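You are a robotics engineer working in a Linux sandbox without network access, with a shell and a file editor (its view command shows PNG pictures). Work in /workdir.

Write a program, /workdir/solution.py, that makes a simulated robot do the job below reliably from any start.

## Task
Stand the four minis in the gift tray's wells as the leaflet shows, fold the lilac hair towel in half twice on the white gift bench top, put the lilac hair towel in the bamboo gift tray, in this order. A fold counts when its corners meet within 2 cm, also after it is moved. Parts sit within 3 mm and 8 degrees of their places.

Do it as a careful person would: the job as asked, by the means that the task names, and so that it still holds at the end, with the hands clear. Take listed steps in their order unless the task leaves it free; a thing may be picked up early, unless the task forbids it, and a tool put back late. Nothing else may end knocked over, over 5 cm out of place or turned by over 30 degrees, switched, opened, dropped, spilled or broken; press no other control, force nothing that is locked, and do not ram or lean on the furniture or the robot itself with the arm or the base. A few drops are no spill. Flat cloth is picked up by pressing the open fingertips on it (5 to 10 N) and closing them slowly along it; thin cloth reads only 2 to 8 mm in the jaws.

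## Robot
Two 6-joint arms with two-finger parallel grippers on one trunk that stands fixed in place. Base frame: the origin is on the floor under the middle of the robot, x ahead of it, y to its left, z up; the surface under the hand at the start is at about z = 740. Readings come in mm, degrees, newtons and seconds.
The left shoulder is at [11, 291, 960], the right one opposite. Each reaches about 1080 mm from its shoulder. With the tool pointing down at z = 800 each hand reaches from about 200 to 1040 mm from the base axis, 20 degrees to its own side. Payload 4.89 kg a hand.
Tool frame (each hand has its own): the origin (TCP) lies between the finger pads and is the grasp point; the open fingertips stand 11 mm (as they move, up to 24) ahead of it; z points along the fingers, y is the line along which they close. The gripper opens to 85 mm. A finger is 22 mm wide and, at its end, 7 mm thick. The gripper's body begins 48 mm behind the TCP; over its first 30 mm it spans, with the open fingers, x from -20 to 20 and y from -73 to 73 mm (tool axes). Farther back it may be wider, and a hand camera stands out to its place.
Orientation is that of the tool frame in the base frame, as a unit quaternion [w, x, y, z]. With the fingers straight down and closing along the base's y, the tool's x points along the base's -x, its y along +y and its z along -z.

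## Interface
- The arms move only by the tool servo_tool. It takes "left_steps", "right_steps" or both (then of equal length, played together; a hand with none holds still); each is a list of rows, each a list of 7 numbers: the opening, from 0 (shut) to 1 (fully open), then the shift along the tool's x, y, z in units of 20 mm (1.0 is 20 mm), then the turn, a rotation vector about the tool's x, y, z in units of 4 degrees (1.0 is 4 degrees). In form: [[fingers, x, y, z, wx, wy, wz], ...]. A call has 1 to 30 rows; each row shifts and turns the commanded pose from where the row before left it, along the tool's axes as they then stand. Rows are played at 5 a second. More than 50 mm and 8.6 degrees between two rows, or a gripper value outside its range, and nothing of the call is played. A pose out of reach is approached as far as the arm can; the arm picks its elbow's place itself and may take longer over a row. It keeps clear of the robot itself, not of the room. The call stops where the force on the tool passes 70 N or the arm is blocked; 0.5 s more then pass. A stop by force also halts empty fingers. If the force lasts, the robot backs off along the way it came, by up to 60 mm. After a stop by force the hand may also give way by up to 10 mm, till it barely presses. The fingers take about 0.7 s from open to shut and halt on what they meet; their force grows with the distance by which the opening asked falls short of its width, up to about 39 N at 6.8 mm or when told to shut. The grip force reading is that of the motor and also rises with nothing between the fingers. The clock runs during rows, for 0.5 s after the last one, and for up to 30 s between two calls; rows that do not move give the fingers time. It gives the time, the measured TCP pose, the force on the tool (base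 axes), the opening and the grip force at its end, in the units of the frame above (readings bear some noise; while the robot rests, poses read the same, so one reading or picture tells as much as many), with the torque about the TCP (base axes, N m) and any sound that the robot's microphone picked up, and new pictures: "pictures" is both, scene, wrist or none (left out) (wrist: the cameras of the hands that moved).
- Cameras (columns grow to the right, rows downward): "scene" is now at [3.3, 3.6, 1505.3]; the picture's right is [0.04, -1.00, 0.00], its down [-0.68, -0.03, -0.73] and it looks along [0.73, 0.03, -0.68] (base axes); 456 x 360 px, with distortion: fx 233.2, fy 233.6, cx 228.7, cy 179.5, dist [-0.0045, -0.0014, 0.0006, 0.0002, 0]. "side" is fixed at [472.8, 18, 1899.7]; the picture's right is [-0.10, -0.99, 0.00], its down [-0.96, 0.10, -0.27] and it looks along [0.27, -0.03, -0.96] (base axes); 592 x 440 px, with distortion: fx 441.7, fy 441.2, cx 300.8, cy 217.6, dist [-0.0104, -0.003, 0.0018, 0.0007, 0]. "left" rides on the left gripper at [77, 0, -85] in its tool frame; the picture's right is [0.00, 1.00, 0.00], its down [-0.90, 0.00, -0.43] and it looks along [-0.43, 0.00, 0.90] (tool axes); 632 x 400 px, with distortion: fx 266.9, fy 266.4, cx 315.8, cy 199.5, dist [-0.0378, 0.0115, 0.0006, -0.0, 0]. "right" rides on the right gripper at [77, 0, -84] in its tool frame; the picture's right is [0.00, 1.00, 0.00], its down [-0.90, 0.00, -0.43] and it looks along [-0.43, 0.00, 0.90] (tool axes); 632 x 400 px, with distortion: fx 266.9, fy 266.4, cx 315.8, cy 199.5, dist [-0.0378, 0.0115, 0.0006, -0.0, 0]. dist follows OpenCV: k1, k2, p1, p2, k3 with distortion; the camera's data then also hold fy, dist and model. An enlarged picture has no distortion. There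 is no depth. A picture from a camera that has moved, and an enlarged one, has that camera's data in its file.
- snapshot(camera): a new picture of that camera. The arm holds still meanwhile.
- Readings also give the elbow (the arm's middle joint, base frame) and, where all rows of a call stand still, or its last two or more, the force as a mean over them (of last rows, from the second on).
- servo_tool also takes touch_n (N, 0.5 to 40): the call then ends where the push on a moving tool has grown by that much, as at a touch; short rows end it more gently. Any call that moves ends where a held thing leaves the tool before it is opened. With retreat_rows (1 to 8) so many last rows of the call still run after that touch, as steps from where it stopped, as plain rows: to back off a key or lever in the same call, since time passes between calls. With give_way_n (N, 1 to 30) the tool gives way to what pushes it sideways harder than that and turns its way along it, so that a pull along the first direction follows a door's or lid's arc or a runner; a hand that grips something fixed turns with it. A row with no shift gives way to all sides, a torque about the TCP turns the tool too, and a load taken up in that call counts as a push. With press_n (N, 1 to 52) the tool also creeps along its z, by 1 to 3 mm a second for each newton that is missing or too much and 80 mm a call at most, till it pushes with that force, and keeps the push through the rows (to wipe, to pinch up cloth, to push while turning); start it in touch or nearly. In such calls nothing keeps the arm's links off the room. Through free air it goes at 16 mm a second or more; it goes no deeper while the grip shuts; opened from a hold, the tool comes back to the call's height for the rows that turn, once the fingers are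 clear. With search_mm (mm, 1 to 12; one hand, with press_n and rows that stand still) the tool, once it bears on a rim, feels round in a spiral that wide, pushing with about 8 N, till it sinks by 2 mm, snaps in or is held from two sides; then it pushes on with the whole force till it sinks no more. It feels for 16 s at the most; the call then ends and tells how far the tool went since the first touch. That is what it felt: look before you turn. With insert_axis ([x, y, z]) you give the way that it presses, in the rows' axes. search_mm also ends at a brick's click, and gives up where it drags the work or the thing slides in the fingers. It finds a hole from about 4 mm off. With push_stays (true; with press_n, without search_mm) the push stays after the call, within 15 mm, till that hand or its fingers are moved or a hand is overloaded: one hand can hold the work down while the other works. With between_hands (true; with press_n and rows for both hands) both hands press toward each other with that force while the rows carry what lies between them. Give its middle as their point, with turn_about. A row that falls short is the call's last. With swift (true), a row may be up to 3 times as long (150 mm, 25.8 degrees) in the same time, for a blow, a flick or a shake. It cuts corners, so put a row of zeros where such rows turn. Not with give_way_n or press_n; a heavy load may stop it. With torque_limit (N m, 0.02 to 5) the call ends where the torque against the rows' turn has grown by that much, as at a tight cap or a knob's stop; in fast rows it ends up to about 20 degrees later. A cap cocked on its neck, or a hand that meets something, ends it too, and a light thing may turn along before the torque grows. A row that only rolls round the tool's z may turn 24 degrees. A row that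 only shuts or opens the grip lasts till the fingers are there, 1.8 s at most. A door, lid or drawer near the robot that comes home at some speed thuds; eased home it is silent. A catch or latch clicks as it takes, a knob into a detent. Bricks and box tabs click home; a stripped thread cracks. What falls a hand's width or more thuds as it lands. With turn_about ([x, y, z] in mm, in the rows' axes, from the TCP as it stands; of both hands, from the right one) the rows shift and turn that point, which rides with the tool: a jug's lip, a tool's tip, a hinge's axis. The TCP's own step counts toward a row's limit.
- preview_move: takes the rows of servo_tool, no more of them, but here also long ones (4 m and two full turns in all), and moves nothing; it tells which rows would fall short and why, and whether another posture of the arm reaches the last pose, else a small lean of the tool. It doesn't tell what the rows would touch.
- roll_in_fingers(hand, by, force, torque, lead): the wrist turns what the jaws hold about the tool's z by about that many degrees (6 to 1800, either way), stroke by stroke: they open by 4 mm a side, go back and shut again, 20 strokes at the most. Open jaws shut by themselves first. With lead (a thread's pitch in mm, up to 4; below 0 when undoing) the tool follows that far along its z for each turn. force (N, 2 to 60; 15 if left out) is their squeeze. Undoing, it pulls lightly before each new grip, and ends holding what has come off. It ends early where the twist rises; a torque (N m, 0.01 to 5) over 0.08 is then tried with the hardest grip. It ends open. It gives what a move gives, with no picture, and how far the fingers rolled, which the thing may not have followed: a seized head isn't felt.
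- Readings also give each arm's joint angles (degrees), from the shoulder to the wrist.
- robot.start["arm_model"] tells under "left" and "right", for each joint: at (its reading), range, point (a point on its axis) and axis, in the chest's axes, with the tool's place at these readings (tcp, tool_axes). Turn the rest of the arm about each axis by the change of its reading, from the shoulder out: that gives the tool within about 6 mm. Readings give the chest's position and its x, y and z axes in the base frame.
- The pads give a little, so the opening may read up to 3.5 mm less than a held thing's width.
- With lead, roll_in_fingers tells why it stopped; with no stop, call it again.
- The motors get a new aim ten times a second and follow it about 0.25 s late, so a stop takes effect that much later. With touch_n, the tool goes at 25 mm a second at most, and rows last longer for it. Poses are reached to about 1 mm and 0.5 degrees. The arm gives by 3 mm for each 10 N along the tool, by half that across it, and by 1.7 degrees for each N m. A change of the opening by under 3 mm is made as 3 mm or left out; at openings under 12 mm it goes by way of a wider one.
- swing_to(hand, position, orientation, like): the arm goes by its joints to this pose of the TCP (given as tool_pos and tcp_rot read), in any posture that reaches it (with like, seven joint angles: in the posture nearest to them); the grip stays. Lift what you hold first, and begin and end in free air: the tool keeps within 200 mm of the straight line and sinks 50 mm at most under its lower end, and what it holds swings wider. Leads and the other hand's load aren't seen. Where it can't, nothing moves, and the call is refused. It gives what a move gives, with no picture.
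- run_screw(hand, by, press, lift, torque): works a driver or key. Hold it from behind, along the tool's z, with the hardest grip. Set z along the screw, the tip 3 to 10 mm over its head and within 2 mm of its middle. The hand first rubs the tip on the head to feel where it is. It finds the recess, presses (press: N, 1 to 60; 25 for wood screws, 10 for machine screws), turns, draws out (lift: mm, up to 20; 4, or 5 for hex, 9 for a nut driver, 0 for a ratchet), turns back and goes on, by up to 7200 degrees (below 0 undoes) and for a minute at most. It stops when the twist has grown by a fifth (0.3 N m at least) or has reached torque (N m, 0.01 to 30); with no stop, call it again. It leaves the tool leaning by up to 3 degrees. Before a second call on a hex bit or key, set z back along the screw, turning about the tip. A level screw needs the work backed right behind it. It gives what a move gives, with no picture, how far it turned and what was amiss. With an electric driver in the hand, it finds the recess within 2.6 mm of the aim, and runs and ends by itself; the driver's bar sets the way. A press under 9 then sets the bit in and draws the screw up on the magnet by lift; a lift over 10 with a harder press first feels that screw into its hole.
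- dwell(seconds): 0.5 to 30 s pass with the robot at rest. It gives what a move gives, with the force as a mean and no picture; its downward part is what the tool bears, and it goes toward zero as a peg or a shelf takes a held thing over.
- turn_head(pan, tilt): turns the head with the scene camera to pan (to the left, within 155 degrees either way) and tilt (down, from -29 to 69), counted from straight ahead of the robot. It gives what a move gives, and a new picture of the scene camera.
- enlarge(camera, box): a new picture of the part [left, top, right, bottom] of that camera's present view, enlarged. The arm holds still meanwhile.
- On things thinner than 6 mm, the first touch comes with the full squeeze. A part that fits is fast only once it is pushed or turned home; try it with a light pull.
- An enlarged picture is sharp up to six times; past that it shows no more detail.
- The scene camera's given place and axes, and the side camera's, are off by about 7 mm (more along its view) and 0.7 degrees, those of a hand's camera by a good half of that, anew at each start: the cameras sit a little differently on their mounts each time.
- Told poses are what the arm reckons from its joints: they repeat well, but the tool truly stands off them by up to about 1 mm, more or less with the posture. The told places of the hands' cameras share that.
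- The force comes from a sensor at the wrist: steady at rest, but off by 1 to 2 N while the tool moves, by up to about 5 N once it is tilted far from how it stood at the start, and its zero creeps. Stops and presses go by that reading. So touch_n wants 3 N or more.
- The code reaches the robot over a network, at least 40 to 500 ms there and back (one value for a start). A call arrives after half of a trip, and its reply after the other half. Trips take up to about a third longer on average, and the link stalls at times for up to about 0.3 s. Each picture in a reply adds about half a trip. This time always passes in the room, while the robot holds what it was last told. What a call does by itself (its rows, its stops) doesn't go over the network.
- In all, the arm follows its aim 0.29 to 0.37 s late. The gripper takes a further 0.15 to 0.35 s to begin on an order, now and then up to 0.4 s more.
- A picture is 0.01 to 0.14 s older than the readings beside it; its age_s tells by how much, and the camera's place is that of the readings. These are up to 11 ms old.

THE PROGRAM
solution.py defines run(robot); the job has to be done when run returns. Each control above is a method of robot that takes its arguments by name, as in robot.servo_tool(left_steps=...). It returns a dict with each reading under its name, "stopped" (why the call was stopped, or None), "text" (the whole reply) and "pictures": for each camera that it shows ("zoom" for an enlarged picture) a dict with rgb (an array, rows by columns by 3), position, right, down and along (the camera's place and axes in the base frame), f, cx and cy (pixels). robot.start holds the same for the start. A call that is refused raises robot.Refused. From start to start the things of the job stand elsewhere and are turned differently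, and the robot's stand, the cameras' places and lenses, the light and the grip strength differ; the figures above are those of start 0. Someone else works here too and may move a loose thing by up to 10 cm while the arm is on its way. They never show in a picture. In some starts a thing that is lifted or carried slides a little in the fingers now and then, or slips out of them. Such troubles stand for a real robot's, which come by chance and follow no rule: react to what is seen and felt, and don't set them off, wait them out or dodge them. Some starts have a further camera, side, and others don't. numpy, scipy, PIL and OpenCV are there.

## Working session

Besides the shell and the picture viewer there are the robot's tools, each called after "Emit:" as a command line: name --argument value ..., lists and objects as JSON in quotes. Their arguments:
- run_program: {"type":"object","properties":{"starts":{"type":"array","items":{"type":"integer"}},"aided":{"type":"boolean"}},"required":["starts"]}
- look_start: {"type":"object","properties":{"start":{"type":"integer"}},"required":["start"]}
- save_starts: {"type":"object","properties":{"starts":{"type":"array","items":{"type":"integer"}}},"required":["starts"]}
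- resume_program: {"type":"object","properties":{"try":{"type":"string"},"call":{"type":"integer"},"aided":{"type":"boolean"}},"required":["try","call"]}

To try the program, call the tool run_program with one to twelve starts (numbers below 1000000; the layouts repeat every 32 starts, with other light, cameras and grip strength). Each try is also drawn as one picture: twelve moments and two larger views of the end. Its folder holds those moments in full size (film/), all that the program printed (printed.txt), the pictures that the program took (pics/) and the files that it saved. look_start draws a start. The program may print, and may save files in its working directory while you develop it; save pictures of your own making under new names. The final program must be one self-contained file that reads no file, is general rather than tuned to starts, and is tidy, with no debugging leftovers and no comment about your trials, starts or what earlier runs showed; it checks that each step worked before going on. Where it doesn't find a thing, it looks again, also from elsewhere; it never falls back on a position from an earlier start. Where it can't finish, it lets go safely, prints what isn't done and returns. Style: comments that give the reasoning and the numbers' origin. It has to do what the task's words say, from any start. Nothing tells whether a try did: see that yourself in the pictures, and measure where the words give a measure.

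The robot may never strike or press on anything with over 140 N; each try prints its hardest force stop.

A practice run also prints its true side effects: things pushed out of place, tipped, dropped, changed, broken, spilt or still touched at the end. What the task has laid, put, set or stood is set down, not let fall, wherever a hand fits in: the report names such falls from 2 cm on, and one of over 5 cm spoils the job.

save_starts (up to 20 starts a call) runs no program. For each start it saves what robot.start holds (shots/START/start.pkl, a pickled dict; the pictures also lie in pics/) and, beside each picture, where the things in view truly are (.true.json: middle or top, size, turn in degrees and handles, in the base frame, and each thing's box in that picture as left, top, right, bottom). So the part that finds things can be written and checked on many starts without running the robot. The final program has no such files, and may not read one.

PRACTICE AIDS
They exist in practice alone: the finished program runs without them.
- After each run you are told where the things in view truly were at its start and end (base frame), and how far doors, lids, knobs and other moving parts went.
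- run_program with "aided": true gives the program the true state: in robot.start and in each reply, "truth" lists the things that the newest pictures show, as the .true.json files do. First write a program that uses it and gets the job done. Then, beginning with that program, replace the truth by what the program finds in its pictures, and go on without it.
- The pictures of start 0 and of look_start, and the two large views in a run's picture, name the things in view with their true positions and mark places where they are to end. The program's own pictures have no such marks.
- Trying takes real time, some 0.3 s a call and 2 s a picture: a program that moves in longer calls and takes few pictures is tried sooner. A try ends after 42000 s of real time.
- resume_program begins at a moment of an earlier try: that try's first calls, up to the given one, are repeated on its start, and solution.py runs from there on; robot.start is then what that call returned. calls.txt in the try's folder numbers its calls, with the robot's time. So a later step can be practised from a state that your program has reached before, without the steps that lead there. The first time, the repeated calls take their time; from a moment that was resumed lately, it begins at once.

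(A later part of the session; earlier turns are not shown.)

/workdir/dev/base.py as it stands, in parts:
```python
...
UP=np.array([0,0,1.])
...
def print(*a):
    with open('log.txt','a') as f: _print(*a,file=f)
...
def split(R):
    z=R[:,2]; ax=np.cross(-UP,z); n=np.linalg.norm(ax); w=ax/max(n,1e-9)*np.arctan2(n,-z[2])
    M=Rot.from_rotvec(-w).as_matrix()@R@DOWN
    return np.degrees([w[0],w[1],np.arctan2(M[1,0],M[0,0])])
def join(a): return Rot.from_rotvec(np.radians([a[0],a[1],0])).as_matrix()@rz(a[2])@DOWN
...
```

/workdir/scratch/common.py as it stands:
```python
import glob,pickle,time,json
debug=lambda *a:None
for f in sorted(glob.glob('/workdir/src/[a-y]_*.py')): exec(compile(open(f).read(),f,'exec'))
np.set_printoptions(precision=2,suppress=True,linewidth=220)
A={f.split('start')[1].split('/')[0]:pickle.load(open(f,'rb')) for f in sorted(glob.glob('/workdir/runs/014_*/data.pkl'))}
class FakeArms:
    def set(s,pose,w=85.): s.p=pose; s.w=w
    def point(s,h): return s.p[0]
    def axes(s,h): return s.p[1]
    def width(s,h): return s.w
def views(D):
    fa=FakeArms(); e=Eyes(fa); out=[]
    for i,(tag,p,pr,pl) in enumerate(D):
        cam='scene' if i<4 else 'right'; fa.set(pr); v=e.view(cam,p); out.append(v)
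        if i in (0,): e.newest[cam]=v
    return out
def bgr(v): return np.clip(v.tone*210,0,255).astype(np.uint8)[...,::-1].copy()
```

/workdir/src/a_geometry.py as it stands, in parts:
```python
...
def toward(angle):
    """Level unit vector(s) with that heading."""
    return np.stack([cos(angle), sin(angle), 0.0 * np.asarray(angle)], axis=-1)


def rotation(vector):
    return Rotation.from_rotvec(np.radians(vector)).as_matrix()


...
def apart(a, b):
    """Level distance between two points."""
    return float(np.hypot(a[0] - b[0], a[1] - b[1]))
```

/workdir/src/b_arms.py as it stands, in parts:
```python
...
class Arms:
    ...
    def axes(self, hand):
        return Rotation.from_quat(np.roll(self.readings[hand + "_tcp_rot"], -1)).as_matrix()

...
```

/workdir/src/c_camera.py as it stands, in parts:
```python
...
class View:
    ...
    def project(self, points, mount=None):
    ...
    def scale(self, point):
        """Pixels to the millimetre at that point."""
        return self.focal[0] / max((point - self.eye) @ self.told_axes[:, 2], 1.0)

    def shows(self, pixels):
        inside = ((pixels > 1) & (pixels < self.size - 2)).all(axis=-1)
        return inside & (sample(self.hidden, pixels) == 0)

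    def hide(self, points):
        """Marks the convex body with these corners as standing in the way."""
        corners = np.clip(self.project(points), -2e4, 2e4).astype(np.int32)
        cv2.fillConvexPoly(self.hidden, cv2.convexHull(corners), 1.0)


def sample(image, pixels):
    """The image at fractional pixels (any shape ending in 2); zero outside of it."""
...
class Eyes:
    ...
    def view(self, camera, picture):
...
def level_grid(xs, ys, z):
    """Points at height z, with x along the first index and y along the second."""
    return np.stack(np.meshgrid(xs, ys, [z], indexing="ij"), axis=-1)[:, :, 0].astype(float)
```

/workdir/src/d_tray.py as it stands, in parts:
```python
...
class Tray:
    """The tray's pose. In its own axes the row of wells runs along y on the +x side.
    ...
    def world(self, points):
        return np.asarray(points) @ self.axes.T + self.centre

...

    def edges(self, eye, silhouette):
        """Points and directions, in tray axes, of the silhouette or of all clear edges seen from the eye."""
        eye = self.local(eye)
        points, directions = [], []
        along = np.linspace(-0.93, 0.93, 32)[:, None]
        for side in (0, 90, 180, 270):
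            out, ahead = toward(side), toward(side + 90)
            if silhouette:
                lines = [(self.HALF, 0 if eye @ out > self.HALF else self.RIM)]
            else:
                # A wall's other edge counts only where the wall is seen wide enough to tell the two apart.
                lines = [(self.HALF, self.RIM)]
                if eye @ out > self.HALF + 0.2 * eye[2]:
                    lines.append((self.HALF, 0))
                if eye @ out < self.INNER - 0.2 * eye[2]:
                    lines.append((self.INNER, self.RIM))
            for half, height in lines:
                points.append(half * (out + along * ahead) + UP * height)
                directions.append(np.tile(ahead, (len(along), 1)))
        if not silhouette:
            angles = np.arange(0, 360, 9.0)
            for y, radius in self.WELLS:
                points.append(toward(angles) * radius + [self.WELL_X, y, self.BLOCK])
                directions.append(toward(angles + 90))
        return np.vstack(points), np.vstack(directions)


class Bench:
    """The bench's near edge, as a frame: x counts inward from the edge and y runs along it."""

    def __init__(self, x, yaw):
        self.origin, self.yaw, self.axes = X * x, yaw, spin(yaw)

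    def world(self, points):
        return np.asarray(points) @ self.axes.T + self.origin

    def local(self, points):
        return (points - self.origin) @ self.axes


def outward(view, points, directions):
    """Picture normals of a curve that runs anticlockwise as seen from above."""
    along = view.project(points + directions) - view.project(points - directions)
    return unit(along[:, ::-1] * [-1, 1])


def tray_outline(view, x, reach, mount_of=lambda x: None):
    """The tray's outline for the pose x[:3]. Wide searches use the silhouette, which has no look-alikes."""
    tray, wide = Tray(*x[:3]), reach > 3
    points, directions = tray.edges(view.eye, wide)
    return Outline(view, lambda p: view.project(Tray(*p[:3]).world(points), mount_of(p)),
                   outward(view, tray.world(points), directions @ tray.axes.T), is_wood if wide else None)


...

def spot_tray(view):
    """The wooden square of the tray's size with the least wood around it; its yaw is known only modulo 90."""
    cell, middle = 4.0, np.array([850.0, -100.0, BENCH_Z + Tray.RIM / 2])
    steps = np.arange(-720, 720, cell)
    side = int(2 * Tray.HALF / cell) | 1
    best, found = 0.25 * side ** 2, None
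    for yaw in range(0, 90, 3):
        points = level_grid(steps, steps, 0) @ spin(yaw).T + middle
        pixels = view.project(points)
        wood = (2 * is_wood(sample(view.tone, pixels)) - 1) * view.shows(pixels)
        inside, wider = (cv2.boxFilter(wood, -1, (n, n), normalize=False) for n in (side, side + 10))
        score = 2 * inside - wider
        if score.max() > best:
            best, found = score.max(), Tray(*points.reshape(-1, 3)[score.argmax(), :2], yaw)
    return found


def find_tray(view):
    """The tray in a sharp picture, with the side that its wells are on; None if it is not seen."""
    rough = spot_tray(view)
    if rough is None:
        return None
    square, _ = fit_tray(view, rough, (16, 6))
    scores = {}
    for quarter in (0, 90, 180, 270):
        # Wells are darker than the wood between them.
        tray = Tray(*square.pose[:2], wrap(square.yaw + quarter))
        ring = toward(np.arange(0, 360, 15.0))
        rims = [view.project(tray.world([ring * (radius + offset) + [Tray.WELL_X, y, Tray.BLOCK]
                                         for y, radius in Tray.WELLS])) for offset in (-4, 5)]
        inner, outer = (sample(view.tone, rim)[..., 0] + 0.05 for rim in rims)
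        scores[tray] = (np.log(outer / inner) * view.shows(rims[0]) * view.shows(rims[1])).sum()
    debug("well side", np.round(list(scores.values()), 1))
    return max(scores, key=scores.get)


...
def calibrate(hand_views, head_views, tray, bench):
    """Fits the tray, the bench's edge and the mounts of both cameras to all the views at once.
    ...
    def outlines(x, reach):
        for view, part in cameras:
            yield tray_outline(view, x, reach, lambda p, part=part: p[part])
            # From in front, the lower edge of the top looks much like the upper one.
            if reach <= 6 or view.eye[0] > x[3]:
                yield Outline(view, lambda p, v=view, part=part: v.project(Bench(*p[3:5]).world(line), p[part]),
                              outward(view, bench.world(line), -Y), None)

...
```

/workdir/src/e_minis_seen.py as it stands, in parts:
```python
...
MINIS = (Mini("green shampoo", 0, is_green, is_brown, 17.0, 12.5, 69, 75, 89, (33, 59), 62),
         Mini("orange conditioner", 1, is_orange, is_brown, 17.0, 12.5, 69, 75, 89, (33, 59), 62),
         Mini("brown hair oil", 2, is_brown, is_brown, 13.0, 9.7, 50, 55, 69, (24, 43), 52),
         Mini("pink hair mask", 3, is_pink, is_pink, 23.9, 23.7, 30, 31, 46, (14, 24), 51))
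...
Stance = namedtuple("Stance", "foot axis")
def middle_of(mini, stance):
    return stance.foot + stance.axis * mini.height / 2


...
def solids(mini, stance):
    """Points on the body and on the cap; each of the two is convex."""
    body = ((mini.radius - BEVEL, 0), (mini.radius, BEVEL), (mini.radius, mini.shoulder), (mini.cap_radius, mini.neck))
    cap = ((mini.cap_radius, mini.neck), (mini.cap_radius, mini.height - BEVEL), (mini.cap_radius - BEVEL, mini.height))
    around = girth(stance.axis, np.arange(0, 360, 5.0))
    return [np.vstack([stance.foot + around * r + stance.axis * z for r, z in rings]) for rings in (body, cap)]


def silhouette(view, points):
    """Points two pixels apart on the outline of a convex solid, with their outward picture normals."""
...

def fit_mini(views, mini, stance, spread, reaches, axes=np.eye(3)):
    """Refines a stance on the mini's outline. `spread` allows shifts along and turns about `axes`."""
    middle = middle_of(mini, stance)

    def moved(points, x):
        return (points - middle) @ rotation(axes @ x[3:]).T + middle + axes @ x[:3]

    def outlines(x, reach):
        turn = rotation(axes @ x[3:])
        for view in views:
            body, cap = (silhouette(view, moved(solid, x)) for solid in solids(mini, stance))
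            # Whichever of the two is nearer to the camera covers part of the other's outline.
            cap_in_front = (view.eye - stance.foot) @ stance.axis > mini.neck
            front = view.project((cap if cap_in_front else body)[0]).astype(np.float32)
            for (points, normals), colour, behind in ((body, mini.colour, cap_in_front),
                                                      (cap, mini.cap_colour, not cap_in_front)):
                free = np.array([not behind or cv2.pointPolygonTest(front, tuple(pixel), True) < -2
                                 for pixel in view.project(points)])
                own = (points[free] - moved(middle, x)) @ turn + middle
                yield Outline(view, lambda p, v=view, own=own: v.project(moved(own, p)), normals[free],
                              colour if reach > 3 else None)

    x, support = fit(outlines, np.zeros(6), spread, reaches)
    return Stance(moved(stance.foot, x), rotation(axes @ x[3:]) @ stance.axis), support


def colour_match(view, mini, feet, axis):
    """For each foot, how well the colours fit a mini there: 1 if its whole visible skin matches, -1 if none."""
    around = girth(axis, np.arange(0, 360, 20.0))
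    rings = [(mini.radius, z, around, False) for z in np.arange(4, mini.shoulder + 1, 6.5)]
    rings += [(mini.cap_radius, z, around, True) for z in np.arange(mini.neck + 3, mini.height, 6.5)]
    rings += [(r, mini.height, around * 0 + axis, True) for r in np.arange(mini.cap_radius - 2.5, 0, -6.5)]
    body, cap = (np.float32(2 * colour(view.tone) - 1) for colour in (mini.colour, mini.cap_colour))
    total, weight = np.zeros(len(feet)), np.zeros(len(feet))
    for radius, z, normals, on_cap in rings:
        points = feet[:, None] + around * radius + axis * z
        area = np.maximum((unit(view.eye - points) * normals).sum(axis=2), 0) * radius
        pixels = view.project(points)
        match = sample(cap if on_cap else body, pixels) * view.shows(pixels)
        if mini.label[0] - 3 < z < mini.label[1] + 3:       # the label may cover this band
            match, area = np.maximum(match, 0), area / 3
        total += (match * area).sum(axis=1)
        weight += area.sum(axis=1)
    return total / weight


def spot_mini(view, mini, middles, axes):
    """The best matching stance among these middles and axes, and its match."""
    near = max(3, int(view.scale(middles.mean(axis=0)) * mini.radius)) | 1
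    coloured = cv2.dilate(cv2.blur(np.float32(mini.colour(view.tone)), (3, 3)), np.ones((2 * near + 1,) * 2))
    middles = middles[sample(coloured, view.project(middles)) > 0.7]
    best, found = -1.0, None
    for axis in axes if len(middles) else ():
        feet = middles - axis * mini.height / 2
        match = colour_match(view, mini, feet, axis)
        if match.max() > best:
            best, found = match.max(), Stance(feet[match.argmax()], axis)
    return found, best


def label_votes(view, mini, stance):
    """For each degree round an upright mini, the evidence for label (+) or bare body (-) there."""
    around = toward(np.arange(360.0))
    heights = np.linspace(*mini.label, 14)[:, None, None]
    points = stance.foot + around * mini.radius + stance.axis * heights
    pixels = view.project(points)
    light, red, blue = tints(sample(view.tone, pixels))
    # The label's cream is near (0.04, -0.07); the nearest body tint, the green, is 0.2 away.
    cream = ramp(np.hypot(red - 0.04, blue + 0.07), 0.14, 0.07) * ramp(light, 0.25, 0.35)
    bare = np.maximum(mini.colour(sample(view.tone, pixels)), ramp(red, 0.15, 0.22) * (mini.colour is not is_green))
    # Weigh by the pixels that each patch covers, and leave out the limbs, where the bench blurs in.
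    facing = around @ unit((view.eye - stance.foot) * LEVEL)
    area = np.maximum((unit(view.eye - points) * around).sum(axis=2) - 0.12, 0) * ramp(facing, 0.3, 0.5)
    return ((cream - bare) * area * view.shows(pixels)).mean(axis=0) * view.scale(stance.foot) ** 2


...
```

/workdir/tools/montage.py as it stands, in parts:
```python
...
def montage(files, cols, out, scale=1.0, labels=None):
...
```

View /workdir/scratch/m.png

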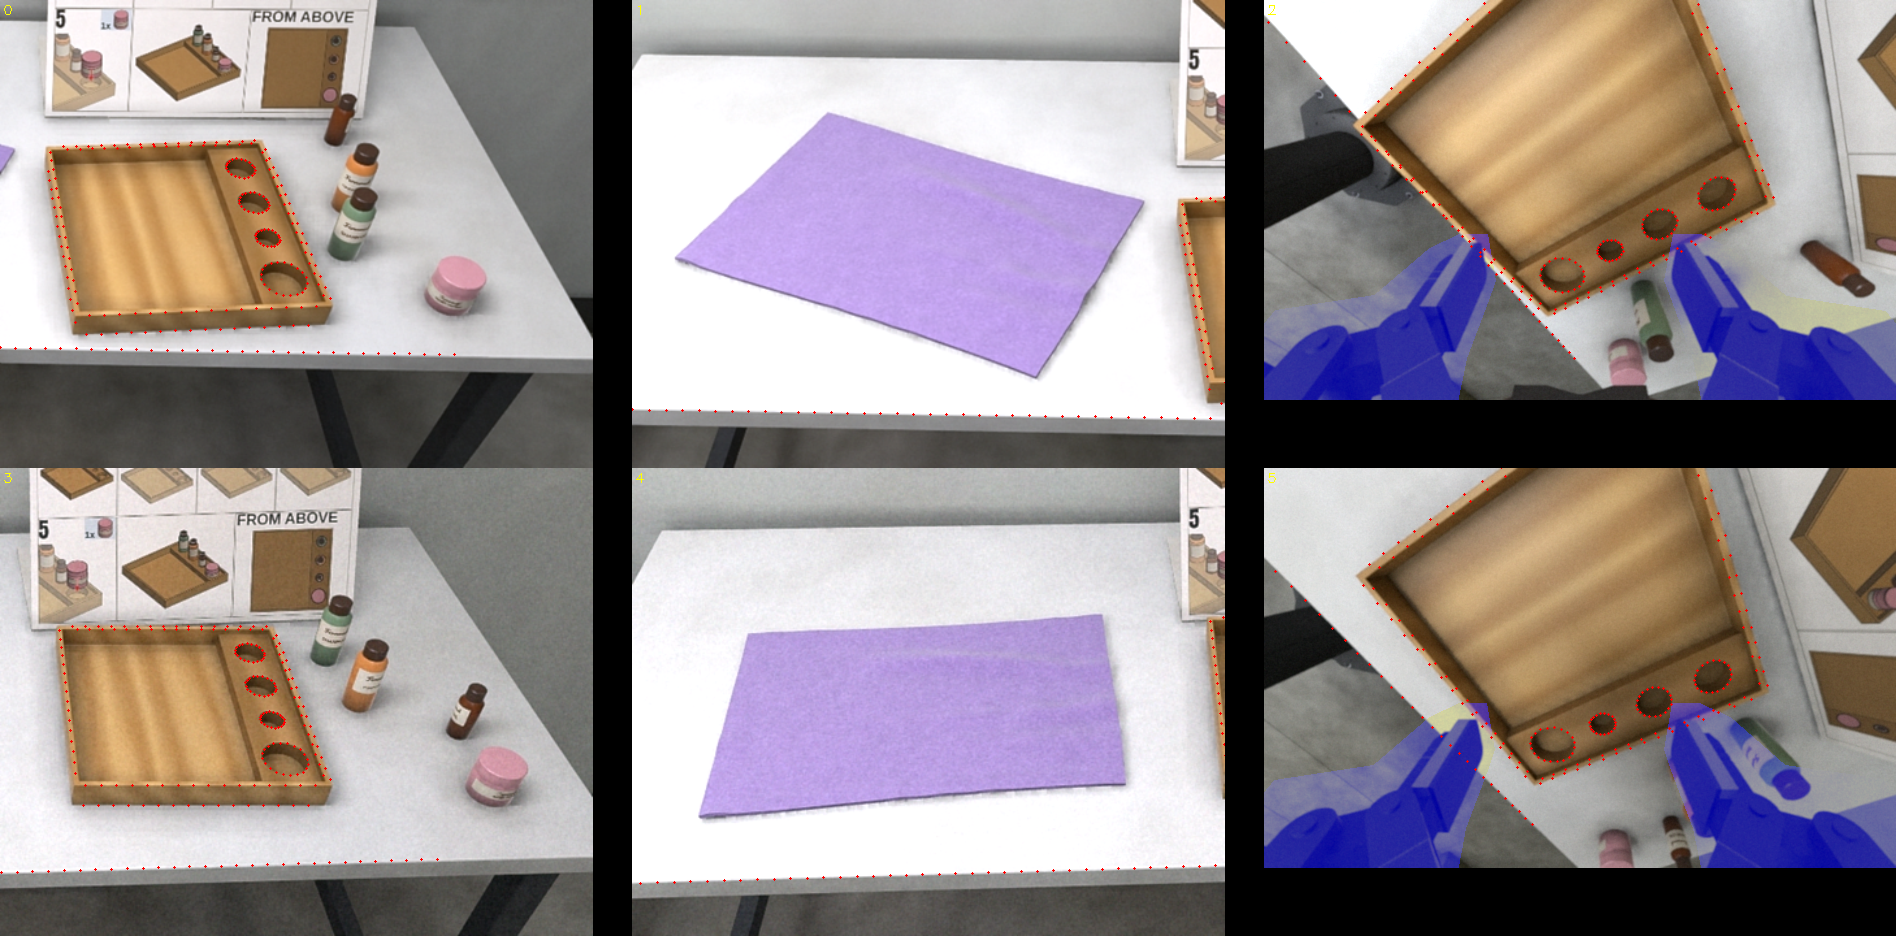

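```bash
cd /workdir && python3 - <<'EOF'
import re
p='src/e_minis_seen.py'; s=open(p).read()
a=s.index('def spot_mini'); b=s.index('def label_votes')
s=s[:a]+'''def find_mini(view, mini, places, lying=False):
    """The mini, standing or lying on one of these places; None if it is not clearly seen.

    Colour proposes a few stances and the outline decides: the true one has over half of its
    outline on edges, look-alikes and stances a few millimetres off have about a third.
    """
    places = places + UP * (mini.radius if lying else mini.height / 2)
    near = 2 * int(view.scale(places.mean(axis=0)) * mini.radius) + 3
    coloured = cv2.dilate(cv2.blur(np.float32(mini.colour(view.tone)), (3, 3)), np.ones((near, near)))
    middles = places[sample(coloured, view.project(places)) > 0.7]
    proposals = []
    for axis in (toward(np.arange(0, 360, 15.0)) if lying else [UP]) if len(middles) else ():
        feet = middles - axis * mini.height / 2
        proposals += zip(colour_match(view, mini, feet, axis), (Stance(foot, axis) for foot in feet))
    best, found = 0.0, None
    for _, stance in sorted(proposals, key=lambda proposal: -proposal[0])[:8]:
        stance, support = fit_mini(view, mini, stance, [9, 9, 0.3, 0.01, 0.01, 15 if lying else 0.01], (6, 3, 2))
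        match = colour_match(view, mini, stance.foot[None], stance.axis)[0]
        if support > 0.5 and match > -0.1 and support + match / 2 > best:
            best, found = support + match / 2, stance
            debug("  mini", mini.name, stance.foot, round(support, 2), round(match, 2), level=2)
    return found


'''+s[b:]
a=s.index('def fit_mini'); b=s.index('def colour_match')
s=s[:a]+'''def fit_mini(view, mini, stance, spread, reaches, axes=np.eye(3)):
    """Refines a stance on the mini's outline. `spread` allows shifts along and turns about `axes`."""
    middle = middle_of(mini, stance)
    cap_in_front = (view.eye - stance.foot) @ stance.axis > mini.neck

    def moved(points, x):
        return (points - middle) @ rotation(axes @ x[3:]).T + middle + axes @ x[:3]

    def outlines(x, reach):
        body, cap = (silhouette(view, moved(solid, x)) for solid in solids(mini, stance))
        # Whichever of the two is nearer to the camera covers part of the other's outline.
        front = view.project((cap if cap_in_front else body)[0]).astype(np.float32)
        # The glossy body mirrors the bench at its limbs, so only the cap is told by its colour.
        for (points, normals), colour, behind in ((body, None, cap_in_front), (cap, mini.cap_colour, not cap_in_front)):
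            free = np.array([not behind or cv2.pointPolygonTest(front, tuple(pixel), True) < -2
                             for pixel in view.project(points)])
            own = (points[free] - moved(middle, x)) @ rotation(axes @ x[3:]) + middle
            yield Outline(view, lambda p, own=own: view.project(moved(own, p)), normals[free],
                          colour if reach > 3 else None)

    x, support = fit(outlines, np.zeros(6), spread, reaches)
    return Stance(moved(stance.foot, x), rotation(axes @ x[3:]) @ stance.axis), support


'''+s[b:]
open(p,'w').write(s)
EOF
sed -i 's/^debug=lambda \*a:None/debug=lambda *a,**k:None/' scratch/common.py
cat > scratch/t5.py <<'EOF'
exec(open('/workdir/scratch/common.py').read())
last=[None]
def debug(*a,**k):
    if a[0]=='  mini': last[0]=a[3:]
for s,(D,T) in A.items():
    t0=time.time(); V=views(D); tr=T['bamboo gift tray']; x0=np.array([*tr['centre'][:2],tr['yaw']]); E=T['white gift bench top_top']['top'][0]-310
    t=find_tray(V[2]); e0=t.pose-x0
    t,b=calibrate(V[4:8],V[2:4],t,Bench(E+4,0.5))
    print(s,'zoom',e0,'cal',t.pose-x0,'E',round(b.origin[0]-E,1),round(b.yaw,2)); t0=time.time()
    g=level_grid(np.arange(E,E+500,4.),np.arange(-800,100,4.),740).reshape(-1,3)
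    for i in (2,8,9,10,11):
        vw=V[i]; out=[]
        for m in MINIS:
            tt=[t for n,t in T.items() if n.startswith(m.name.split()[0])][0]; c=np.array([*tt['centre'][:2],740])
            vis=np.mean(vw.shows(vw.project(np.vstack(solids(m,Stance(c,UP))))))
            st=find_mini(vw,m,g); own='*' if D[i][0]==m.name.split()[0] else ''
            if st is None:
                if vis>.9: out.append(f'{own}{m.name[:2]} NONE')
            else:
                if own or i==2 or apart(st.foot,c)>3: out.append(f'{own}{m.name[:2]} {apart(st.foot,c):.1f} {last[0][0]} {last[0][1]}'+(f' v{vis:.1f}' if vis<.9 else ''))
                for so in solids(m,st): vw.hide(so)
        print('   ',i,' | '.join(out),end=';' if i!=2 else '\n')
    print('  time',round(time.time()-t0,1))
EOF
python3 scratch/t5.py
```

```text
13 zoom [-13.07  11.07  -0.1 ] cal [-0.59  0.51  0.07] E 0.6 -0.01
    2 gr 0.4 0.89 0.63 | or 0.3 0.86 0.52 | br 0.5 0.88 0.85 | pi 0.4 0.78 0.94
    8 *gr 0.5 0.82 0.27;    9 *or 0.2 0.9 0.45;    10 *br 0.5 0.78 0.52;    11 *pi 0.4 0.65 0.89;  time 9.5
18 zoom [8.39 9.62 0.38] cal [-0.09 -0.49  0.24] E -0.5 0.17
    2 gr 4.0 0.86 0.3 | or 4.4 0.89 0.33 v0.8 | br 4.1 0.88 0.75 | pi NONE
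    8 *gr 0.5 0.8 0.15;    9 gr NONE | *or 0.0 0.88 0.33;    10 *br 0.6 0.8 0.43;    11 gr 41.0 0.6 -0.07 v0.3 | *pi 1.9 0.6 0.86;  time 7.0
19 zoom [ 1.65  6.47 -0.01] cal [ 1.14  0.96 -0.07] E 1.2 0.0
    2 gr 1.5 0.86 0.25 | or 0.9 0.87 0.36 | br 1.3 0.83 0.46 | pi 1.1 0.71 0.82
    8 *gr 1.6 0.83 0.14;    9 *or 1.2 0.87 0.32;    10 *br 1.3 0.74 0.44;    11 *pi 1.2 0.61 0.84;  time 7.7
33 zoom [-9.03 -1.86  0.  ] cal [ 0.11  1.13 -0.03] E 1.0 -0.03
    2 gr 0.6 0.84 0.59 | or 0.5 0.74 0.44 | br 0.6 0.81 0.61 v0.8 | pi 0.1 0.64 0.86
    8 *gr 0.8 0.82 0.3;    9 *or 0.8 0.88 0.36 | br NONE;    10 *br 0.4 0.82 0.37;    11 *pi 1.1 0.68 0.86;  time 7.2
34 zoom [-0.73  6.84 -0.44] cal [ 0.41  0.24 -0.2 ] E -0.0 0.1
    2 gr 2.1 0.82 0.03 | or 1.3 0.68 0.13 v0.3 | br 2.5 0.73 0.35 | pi 1.0 0.7 0.85
    8 *gr 0.4 0.81 0.36 | or NONE;    9 *or 0.8 0.88 0.37;    10 *br 0.8 0.71 0.45;    11 *pi 0.6 0.63 0.92;  time 8.8
4 zoom [-15.06 -10.09  -0.03] cal [1.35 0.28 0.25] E 2.6 -0.01
    2 gr 3.0 0.8 0.5 | or 2.7 0.75 0.46 | br 3.5 0.73 0.65 | pi 2.2 0.74 0.88
    8 *gr 1.3 0.83 0.37 | pi 4.3 0.71 0.88;    9 *or 0.3 0.85 0.47 | pi 4.7 0.61 0.87;    10 *br 1.2 0.76 0.45;    11 *pi 1.9 0.68 0.89;  time 6.8
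41 zoom [ -6.02 -14.19  -0.56] cal [ 0.34 -0.58 -0.06] E -0.0 0.11
    2 gr 1.7 0.74 0.55 | or 2.1 0.73 0.39 | br 2.4 0.97 0.77 | pi 2.0 0.79 0.89
    8 *gr 0.4 0.82 0.39 | pi 3.0 0.75 0.69 v0.8;    9 *or 0.6 0.89 0.37;    10 *br 1.1 0.7 0.56;    11 *pi 1.6 0.67 0.88;  time 6.3
48 zoom [  3.28 -15.38  -0.69] cal [ 0.28 -0.26 -0.41] E -0.0 0.02
    2 gr 1.6 0.91 0.46 | or 1.3 0.76 0.66 | br 1.6 0.9 0.7 | pi 1.9 0.84 0.92
    8 *gr 0.6 0.82 0.2;    9 *or 0.4 0.9 0.47;    10 *br 0.6 0.77 0.48 | pi 485.4 0.53 -0.06 v0.1;    11 *pi 0.9 0.59 0.9;  time 7.3
6 zoom [-3.55  7.49 -0.3 ] cal [-0.34  1.    0.09] E -0.1 0.25
    2 gr 2.7 0.84 0.58 | or 2.4 0.82 0.69 | br 1.8 0.88 0.52 v0.8 | pi 3.2 0.67 0.86
    8 *gr 0.6 0.83 0.33;    9 *or 1.6 0.87 0.45;    10 or NONE | *br 1.0 0.74 0.49;    11 br 3.4 0.85 0.69 | *pi 1.5 0.57 0.85;  time 6.0
7 zoom [ 4.09 -6.33  0.55] cal [ 0.79 -0.17  0.43] E 0.6 0.08
    2 gr 1.2 0.76 0.48 | or 1.4 0.84 0.45 | br 0.9 0.88 0.75 | pi 1.6 0.79 0.94
    8 *gr 0.9 0.83 0.32 | or 4.4 0.74 0.42 v0.4 | br 5.4 0.59 0.02 v0.3 | pi 4.0 0.73 0.84 v0.9;    9 *or 1.6 0.91 0.47 | br 15.2 0.72 0.15 v0.4;    10 *br 1.7 0.67 0.47;    11 *pi 1.8 0.7 0.92;  time 9.2
```

```bash
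cd /workdir && cat > scratch/t4.py <<'EOF'
exec(open('/workdir/scratch/common.py').read())
import sys; sys.path.insert(0,'/workdir/tools'); from montage import montage
ims=[]
def crop(v,pts,k,pad=8):
    P=v.project(pts); lo=np.maximum(P.min(0)-pad,0).astype(int); hi=(P.max(0)+pad).astype(int)
    im=cv2.resize(bgr(v)[lo[1]:hi[1],lo[0]:hi[0]],None,fx=k,fy=k,interpolation=cv2.INTER_CUBIC)
    for p in P: cv2.circle(im,tuple(np.round((p-lo+.5)*k-.5).astype(int).tolist()),1,(255,0,0),-1)
    return im
D,T=A['18']; V=views(D); E=T['white gift bench top_top']['top'][0]-310
t=find_tray(V[2]); t,b=calibrate(V[4:8],V[2:4],t,Bench(E+4,0.5)); print(V[2].mount)
big=crop(V[2],t.world(t.edges(V[2].eye,False)[0]),4)
for s in ('18','4','6'):
    D,T=A[s]; V=views(D); E=T['white gift bench top_top']['top'][0]-310
    t=find_tray(V[2]); t,b=calibrate(V[4:8],V[2:4],t,Bench(E+4,0.5))
    m=MINIS[3]; tt=T['pink mini hair mask jar']; print(tt['size'] if 'size' in tt else tt); c=np.array([*tt['centre'][:2],740.])
    for v in (V[2],V[11]):
        st,su=fit_mini(v,m,Stance(c,UP),[9,9,.3,.01,.01,.01],(6,3,2)); print(st.foot-c,su)
        ims.append(crop(v,np.vstack([silhouette(v,so)[0] for so in solids(m,st)]),5 if v is V[2] else 3.5))
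montage(ims,3,'scratch/m2.png'); montage([big,'scratch/m2.png'],2,'scratch/m.png',labels=['',''])
EOF
python3 scratch/t4.py
```

```text
[ -8.24 -18.47  -3.54  -1.3    0.9    0.01]
[48.0, 48.0, 46.0]
[-0.11 -4.07  0.01] 0.4157303370786517
[ 0.87 -0.74 -0.03] 0.5833333333333334
[48.0, 48.0, 46.0]
[2.14 0.21 0.  ] 0.7317073170731707
[1.99 0.08 0.06] 0.6466165413533834
[48.0, 48.0, 46.0]
[ 2.85 -1.3   0.02] 0.66
[ 1.66  0.23 -0.02] 0.5426356589147286
```

View /workdir/scratch/m.png

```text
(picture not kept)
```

```bash
cd /workdir && python3 - <<'EOF'
p='src/d_tray.py'; s=open(p).read()
a=s.index('    def edges(self'); b=s.index('class Bench')
s=s[:a]+'''    def ground(self, points):
        """These points, set down on the bench or on the part of the tray that is under them."""
        local = self.local(points)
        inside = np.abs(local[..., :2]).max(axis=-1) < self.HALF
        heights = inside * np.where(local[..., 0] > self.BAY_X + self.BAY_HALF[0], self.BLOCK, self.FLOOR)
        return points * LEVEL + UP * (BENCH_Z + heights[..., None])

    def silhouette(self, eye):
        """Points and directions, in tray axes, of the outline seen from the eye."""
        out, ahead = (np.repeat(toward(np.arange(0, 360, 90.0) + turn), 32, axis=0) for turn in (0, 90))
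        along = np.tile(np.linspace(-0.93, 0.93, 32), 4)[:, None]
        heights = np.where(out @ self.local(eye) > self.HALF, 0, self.RIM)[:, None]
        return self.HALF * (out + along * ahead) + UP * heights, ahead

    def well_rims(self, margin=0.0):
        """Points and directions, in tray axes, round the wells' mouths."""
        angles = np.arange(0, 360, 9.0)
        points = [toward(angles) * (radius + margin) + [self.WELL_X, y, self.BLOCK] for y, radius in self.WELLS]
        return np.vstack(points), np.tile(toward(angles + 90), (len(points), 1))


'''+s[b:]
a=s.index('def tray_outline'); b=s.index('def spot_tray')
s=s[:a]+'''def tray_outlines(view, x, reach, mount_of=lambda x: None):
    """The tray's outlines for the pose x[:3].

    Wide searches go by the wood's colour, which has no look-alikes. Narrow ones take the step in
    blue, where the rim differs more from the bench than from its own shaded wall, and add the wells.
    """
    tray = Tray(*x[:3])
    curves = [(*tray.silhouette(view.eye), is_wood if reach > 3 else lambda tone: -3 * tone[..., 2])]
    if reach <= 3:
        curves.append((*tray.well_rims(), None))
    for points, directions, inside in curves:
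        yield Outline(view, lambda p, points=points: view.project(Tray(*p[:3]).world(points), mount_of(p)),
                      outward(view, tray.world(points), directions @ tray.axes.T), inside)


def fit_tray(view, tray, reaches):
    pose, support = fit(lambda x, reach: tray_outlines(view, x, reach), tray.pose, [20, 20, 10], reaches)
    return Tray(*pose), support


'''+s[b:]
s=s.replace("yield tray_outline(view, x, reach,","yield from tray_outlines(view, x, reach,")
a=s.index("        ring = toward(np.arange(0, 360, 15.0))"); b=s.index("        inner, outer =")
s=s[:a]+"        rims = [view.project(tray.world(tray.well_rims(margin)[0])) for margin in (-4, 5)]\n"+s[b:]
open(p,'w').write(s)
p='src/e_minis_seen.py'; s=open(p).read()
s=s.replace('''    Colour proposes a few stances and the outline decides: the true one has over half of its
    outline on edges, look-alikes and stances a few millimetres off have about a third.''','''    Colour proposes a few stances and the outline decides: the true one has most of its outline
    on edges, look-alikes and stances a few millimetres off have about a third.''')
s=s.replace("    best, found = 0.0, None\n    for _, stance","    best, found = 0.75, None\n    for _, stance")
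s=s.replace("        if support > 0.5 and match > -0.1 and support + match / 2 > best:","        in_sight = view.shows(view.project(np.vstack(solids(mini, stance)))).mean()\n        if in_sight > 0.5 and support + match / 2 > best:")
open(p,'w').write(s)
EOF
python3 scratch/t5.py
```

```text
13 zoom [-13.07  11.07  -0.1 ] cal [-0.47  0.47  0.04] E 0.6 -0.03
    2 gr 0.1 0.89 0.62 | or 0.5 0.84 0.52 | br 1.0 0.89 0.85 | pi 0.6 0.78 0.94
    8 *gr 0.5 0.82 0.27;    9 *or 0.2 0.9 0.45;    10 *br 0.6 0.78 0.52;    11 *pi 0.3 0.64 0.89;  time 10.3
18 zoom [8.39 9.62 0.38] cal [ 0.01 -0.57  0.17] E -0.1 0.09
    2 gr 2.0 0.86 0.23 | or 1.6 0.84 0.27 v0.8 | br 2.2 0.8 0.67 | pi 2.1 0.64 0.82
    8 *gr 0.6 0.79 0.15;    9 gr NONE | *or 0.1 0.88 0.34;    10 *br 0.6 0.78 0.44;    11 *pi 1.3 0.61 0.87;  time 9.6
19 zoom [ 1.65  6.47 -0.01] cal [ 1.21  0.92 -0.1 ] E 1.2 -0.01
    2 gr 1.8 0.86 0.25 | or 1.2 0.87 0.36 | br 1.7 0.83 0.47 | pi 1.4 0.71 0.83
    8 *gr 1.5 0.83 0.14;    9 *or 1.1 0.87 0.32;    10 *br 1.3 0.74 0.44;    11 *pi 1.3 0.61 0.84;  time 9.2
33 zoom [-9.03 -1.86  0.  ] cal [ 0.25  1.06 -0.1 ] E 1.1 -0.07
    2 gr 0.7 0.84 0.58 | or 1.0 0.74 0.43 | br 1.0 0.81 0.61 v0.8 | pi 0.4 0.64 0.86
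    8 *gr 0.8 0.82 0.3;    9 *or 0.8 0.88 0.36 | br NONE;    10 *br 0.4 0.82 0.37;    11 *pi 1.1 0.68 0.86;  time 9.3
34 zoom [-0.73  6.84 -0.44] cal [ 0.54  0.12 -0.28] E 0.3 0.08
    2 gr 2.1 0.83 0.02 | br 1.9 0.73 0.35 | pi 0.8 0.7 0.84
    8 *gr 0.4 0.8 0.36 | or NONE;    9 *or 0.8 0.88 0.36;    10 *br 0.8 0.71 0.45;    11 *pi 0.6 0.63 0.92;  time 10.4
4 zoom [-15.06 -10.09  -0.03] cal [1.42 0.24 0.26] E 2.4 0.0
    2 gr 3.8 0.83 0.54 | or 3.2 0.8 0.5 | br 3.9 0.72 0.71 | pi 2.4 0.77 0.9
    8 *gr 1.3 0.81 0.37 | pi 4.3 0.71 0.88;    9 *or 0.3 0.85 0.47 | pi 4.8 0.61 0.87;    10 *br 1.3 0.76 0.45;    11 *pi 1.9 0.69 0.89;  time 9.1
41 zoom [ -6.02 -14.19  -0.56] cal [ 0.46 -0.64 -0.08] E -0.2 0.14
    2 gr 2.5 0.81 0.56 | or 2.9 0.77 0.4 | br 2.6 0.97 0.79 | pi 1.9 0.78 0.9
    8 *gr 0.5 0.8 0.39 | pi 3.1 0.76 0.69 v0.8;    9 *or 0.7 0.89 0.37 | pi 3.1 0.65 0.73 v0.9;    10 *br 1.1 0.71 0.56;    11 *pi 1.6 0.68 0.88;  time 7.1
48 zoom [  3.28 -15.38  -0.69] cal [ 0.35 -0.38 -0.42] E 0.2 0.02
    2 gr 1.7 0.91 0.46 | or 1.6 0.76 0.65 | br 1.9 0.9 0.7 | pi 2.2 0.84 0.92
    8 *gr 0.6 0.82 0.2;    9 *or 0.4 0.89 0.48;    10 *br 0.7 0.77 0.48;    11 *pi 0.9 0.58 0.9;  time 7.3
6 zoom [-3.55  7.49 -0.3 ] cal [-0.26  0.94  0.04] E 0.4 0.15
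    2 gr 3.0 0.85 0.58 | or 2.4 0.82 0.69 | br 1.6 0.88 0.53 v0.8 | pi 2.9 0.66 0.86
    8 *gr 0.7 0.83 0.33;    9 *or 1.6 0.88 0.45;    10 or NONE | *br 1.1 0.74 0.5;    11 br 3.2 0.85 0.69 | *pi 2.0 0.58 0.85;  time 6.0
7 zoom [ 4.09 -6.33  0.55] cal [ 0.96 -0.23  0.43] E 0.6 0.07
    2 gr 2.2 0.78 0.49 | or 1.9 0.88 0.46 | br 0.9 0.89 0.78 | pi 1.6 0.81 0.95
    8 *gr 1.0 0.81 0.32 | pi 4.0 0.77 0.94;    9 *or 1.5 0.91 0.47;    10 *br 1.8 0.67 0.47;    11 *pi 1.7 0.7 0.92;  time 6.8
```

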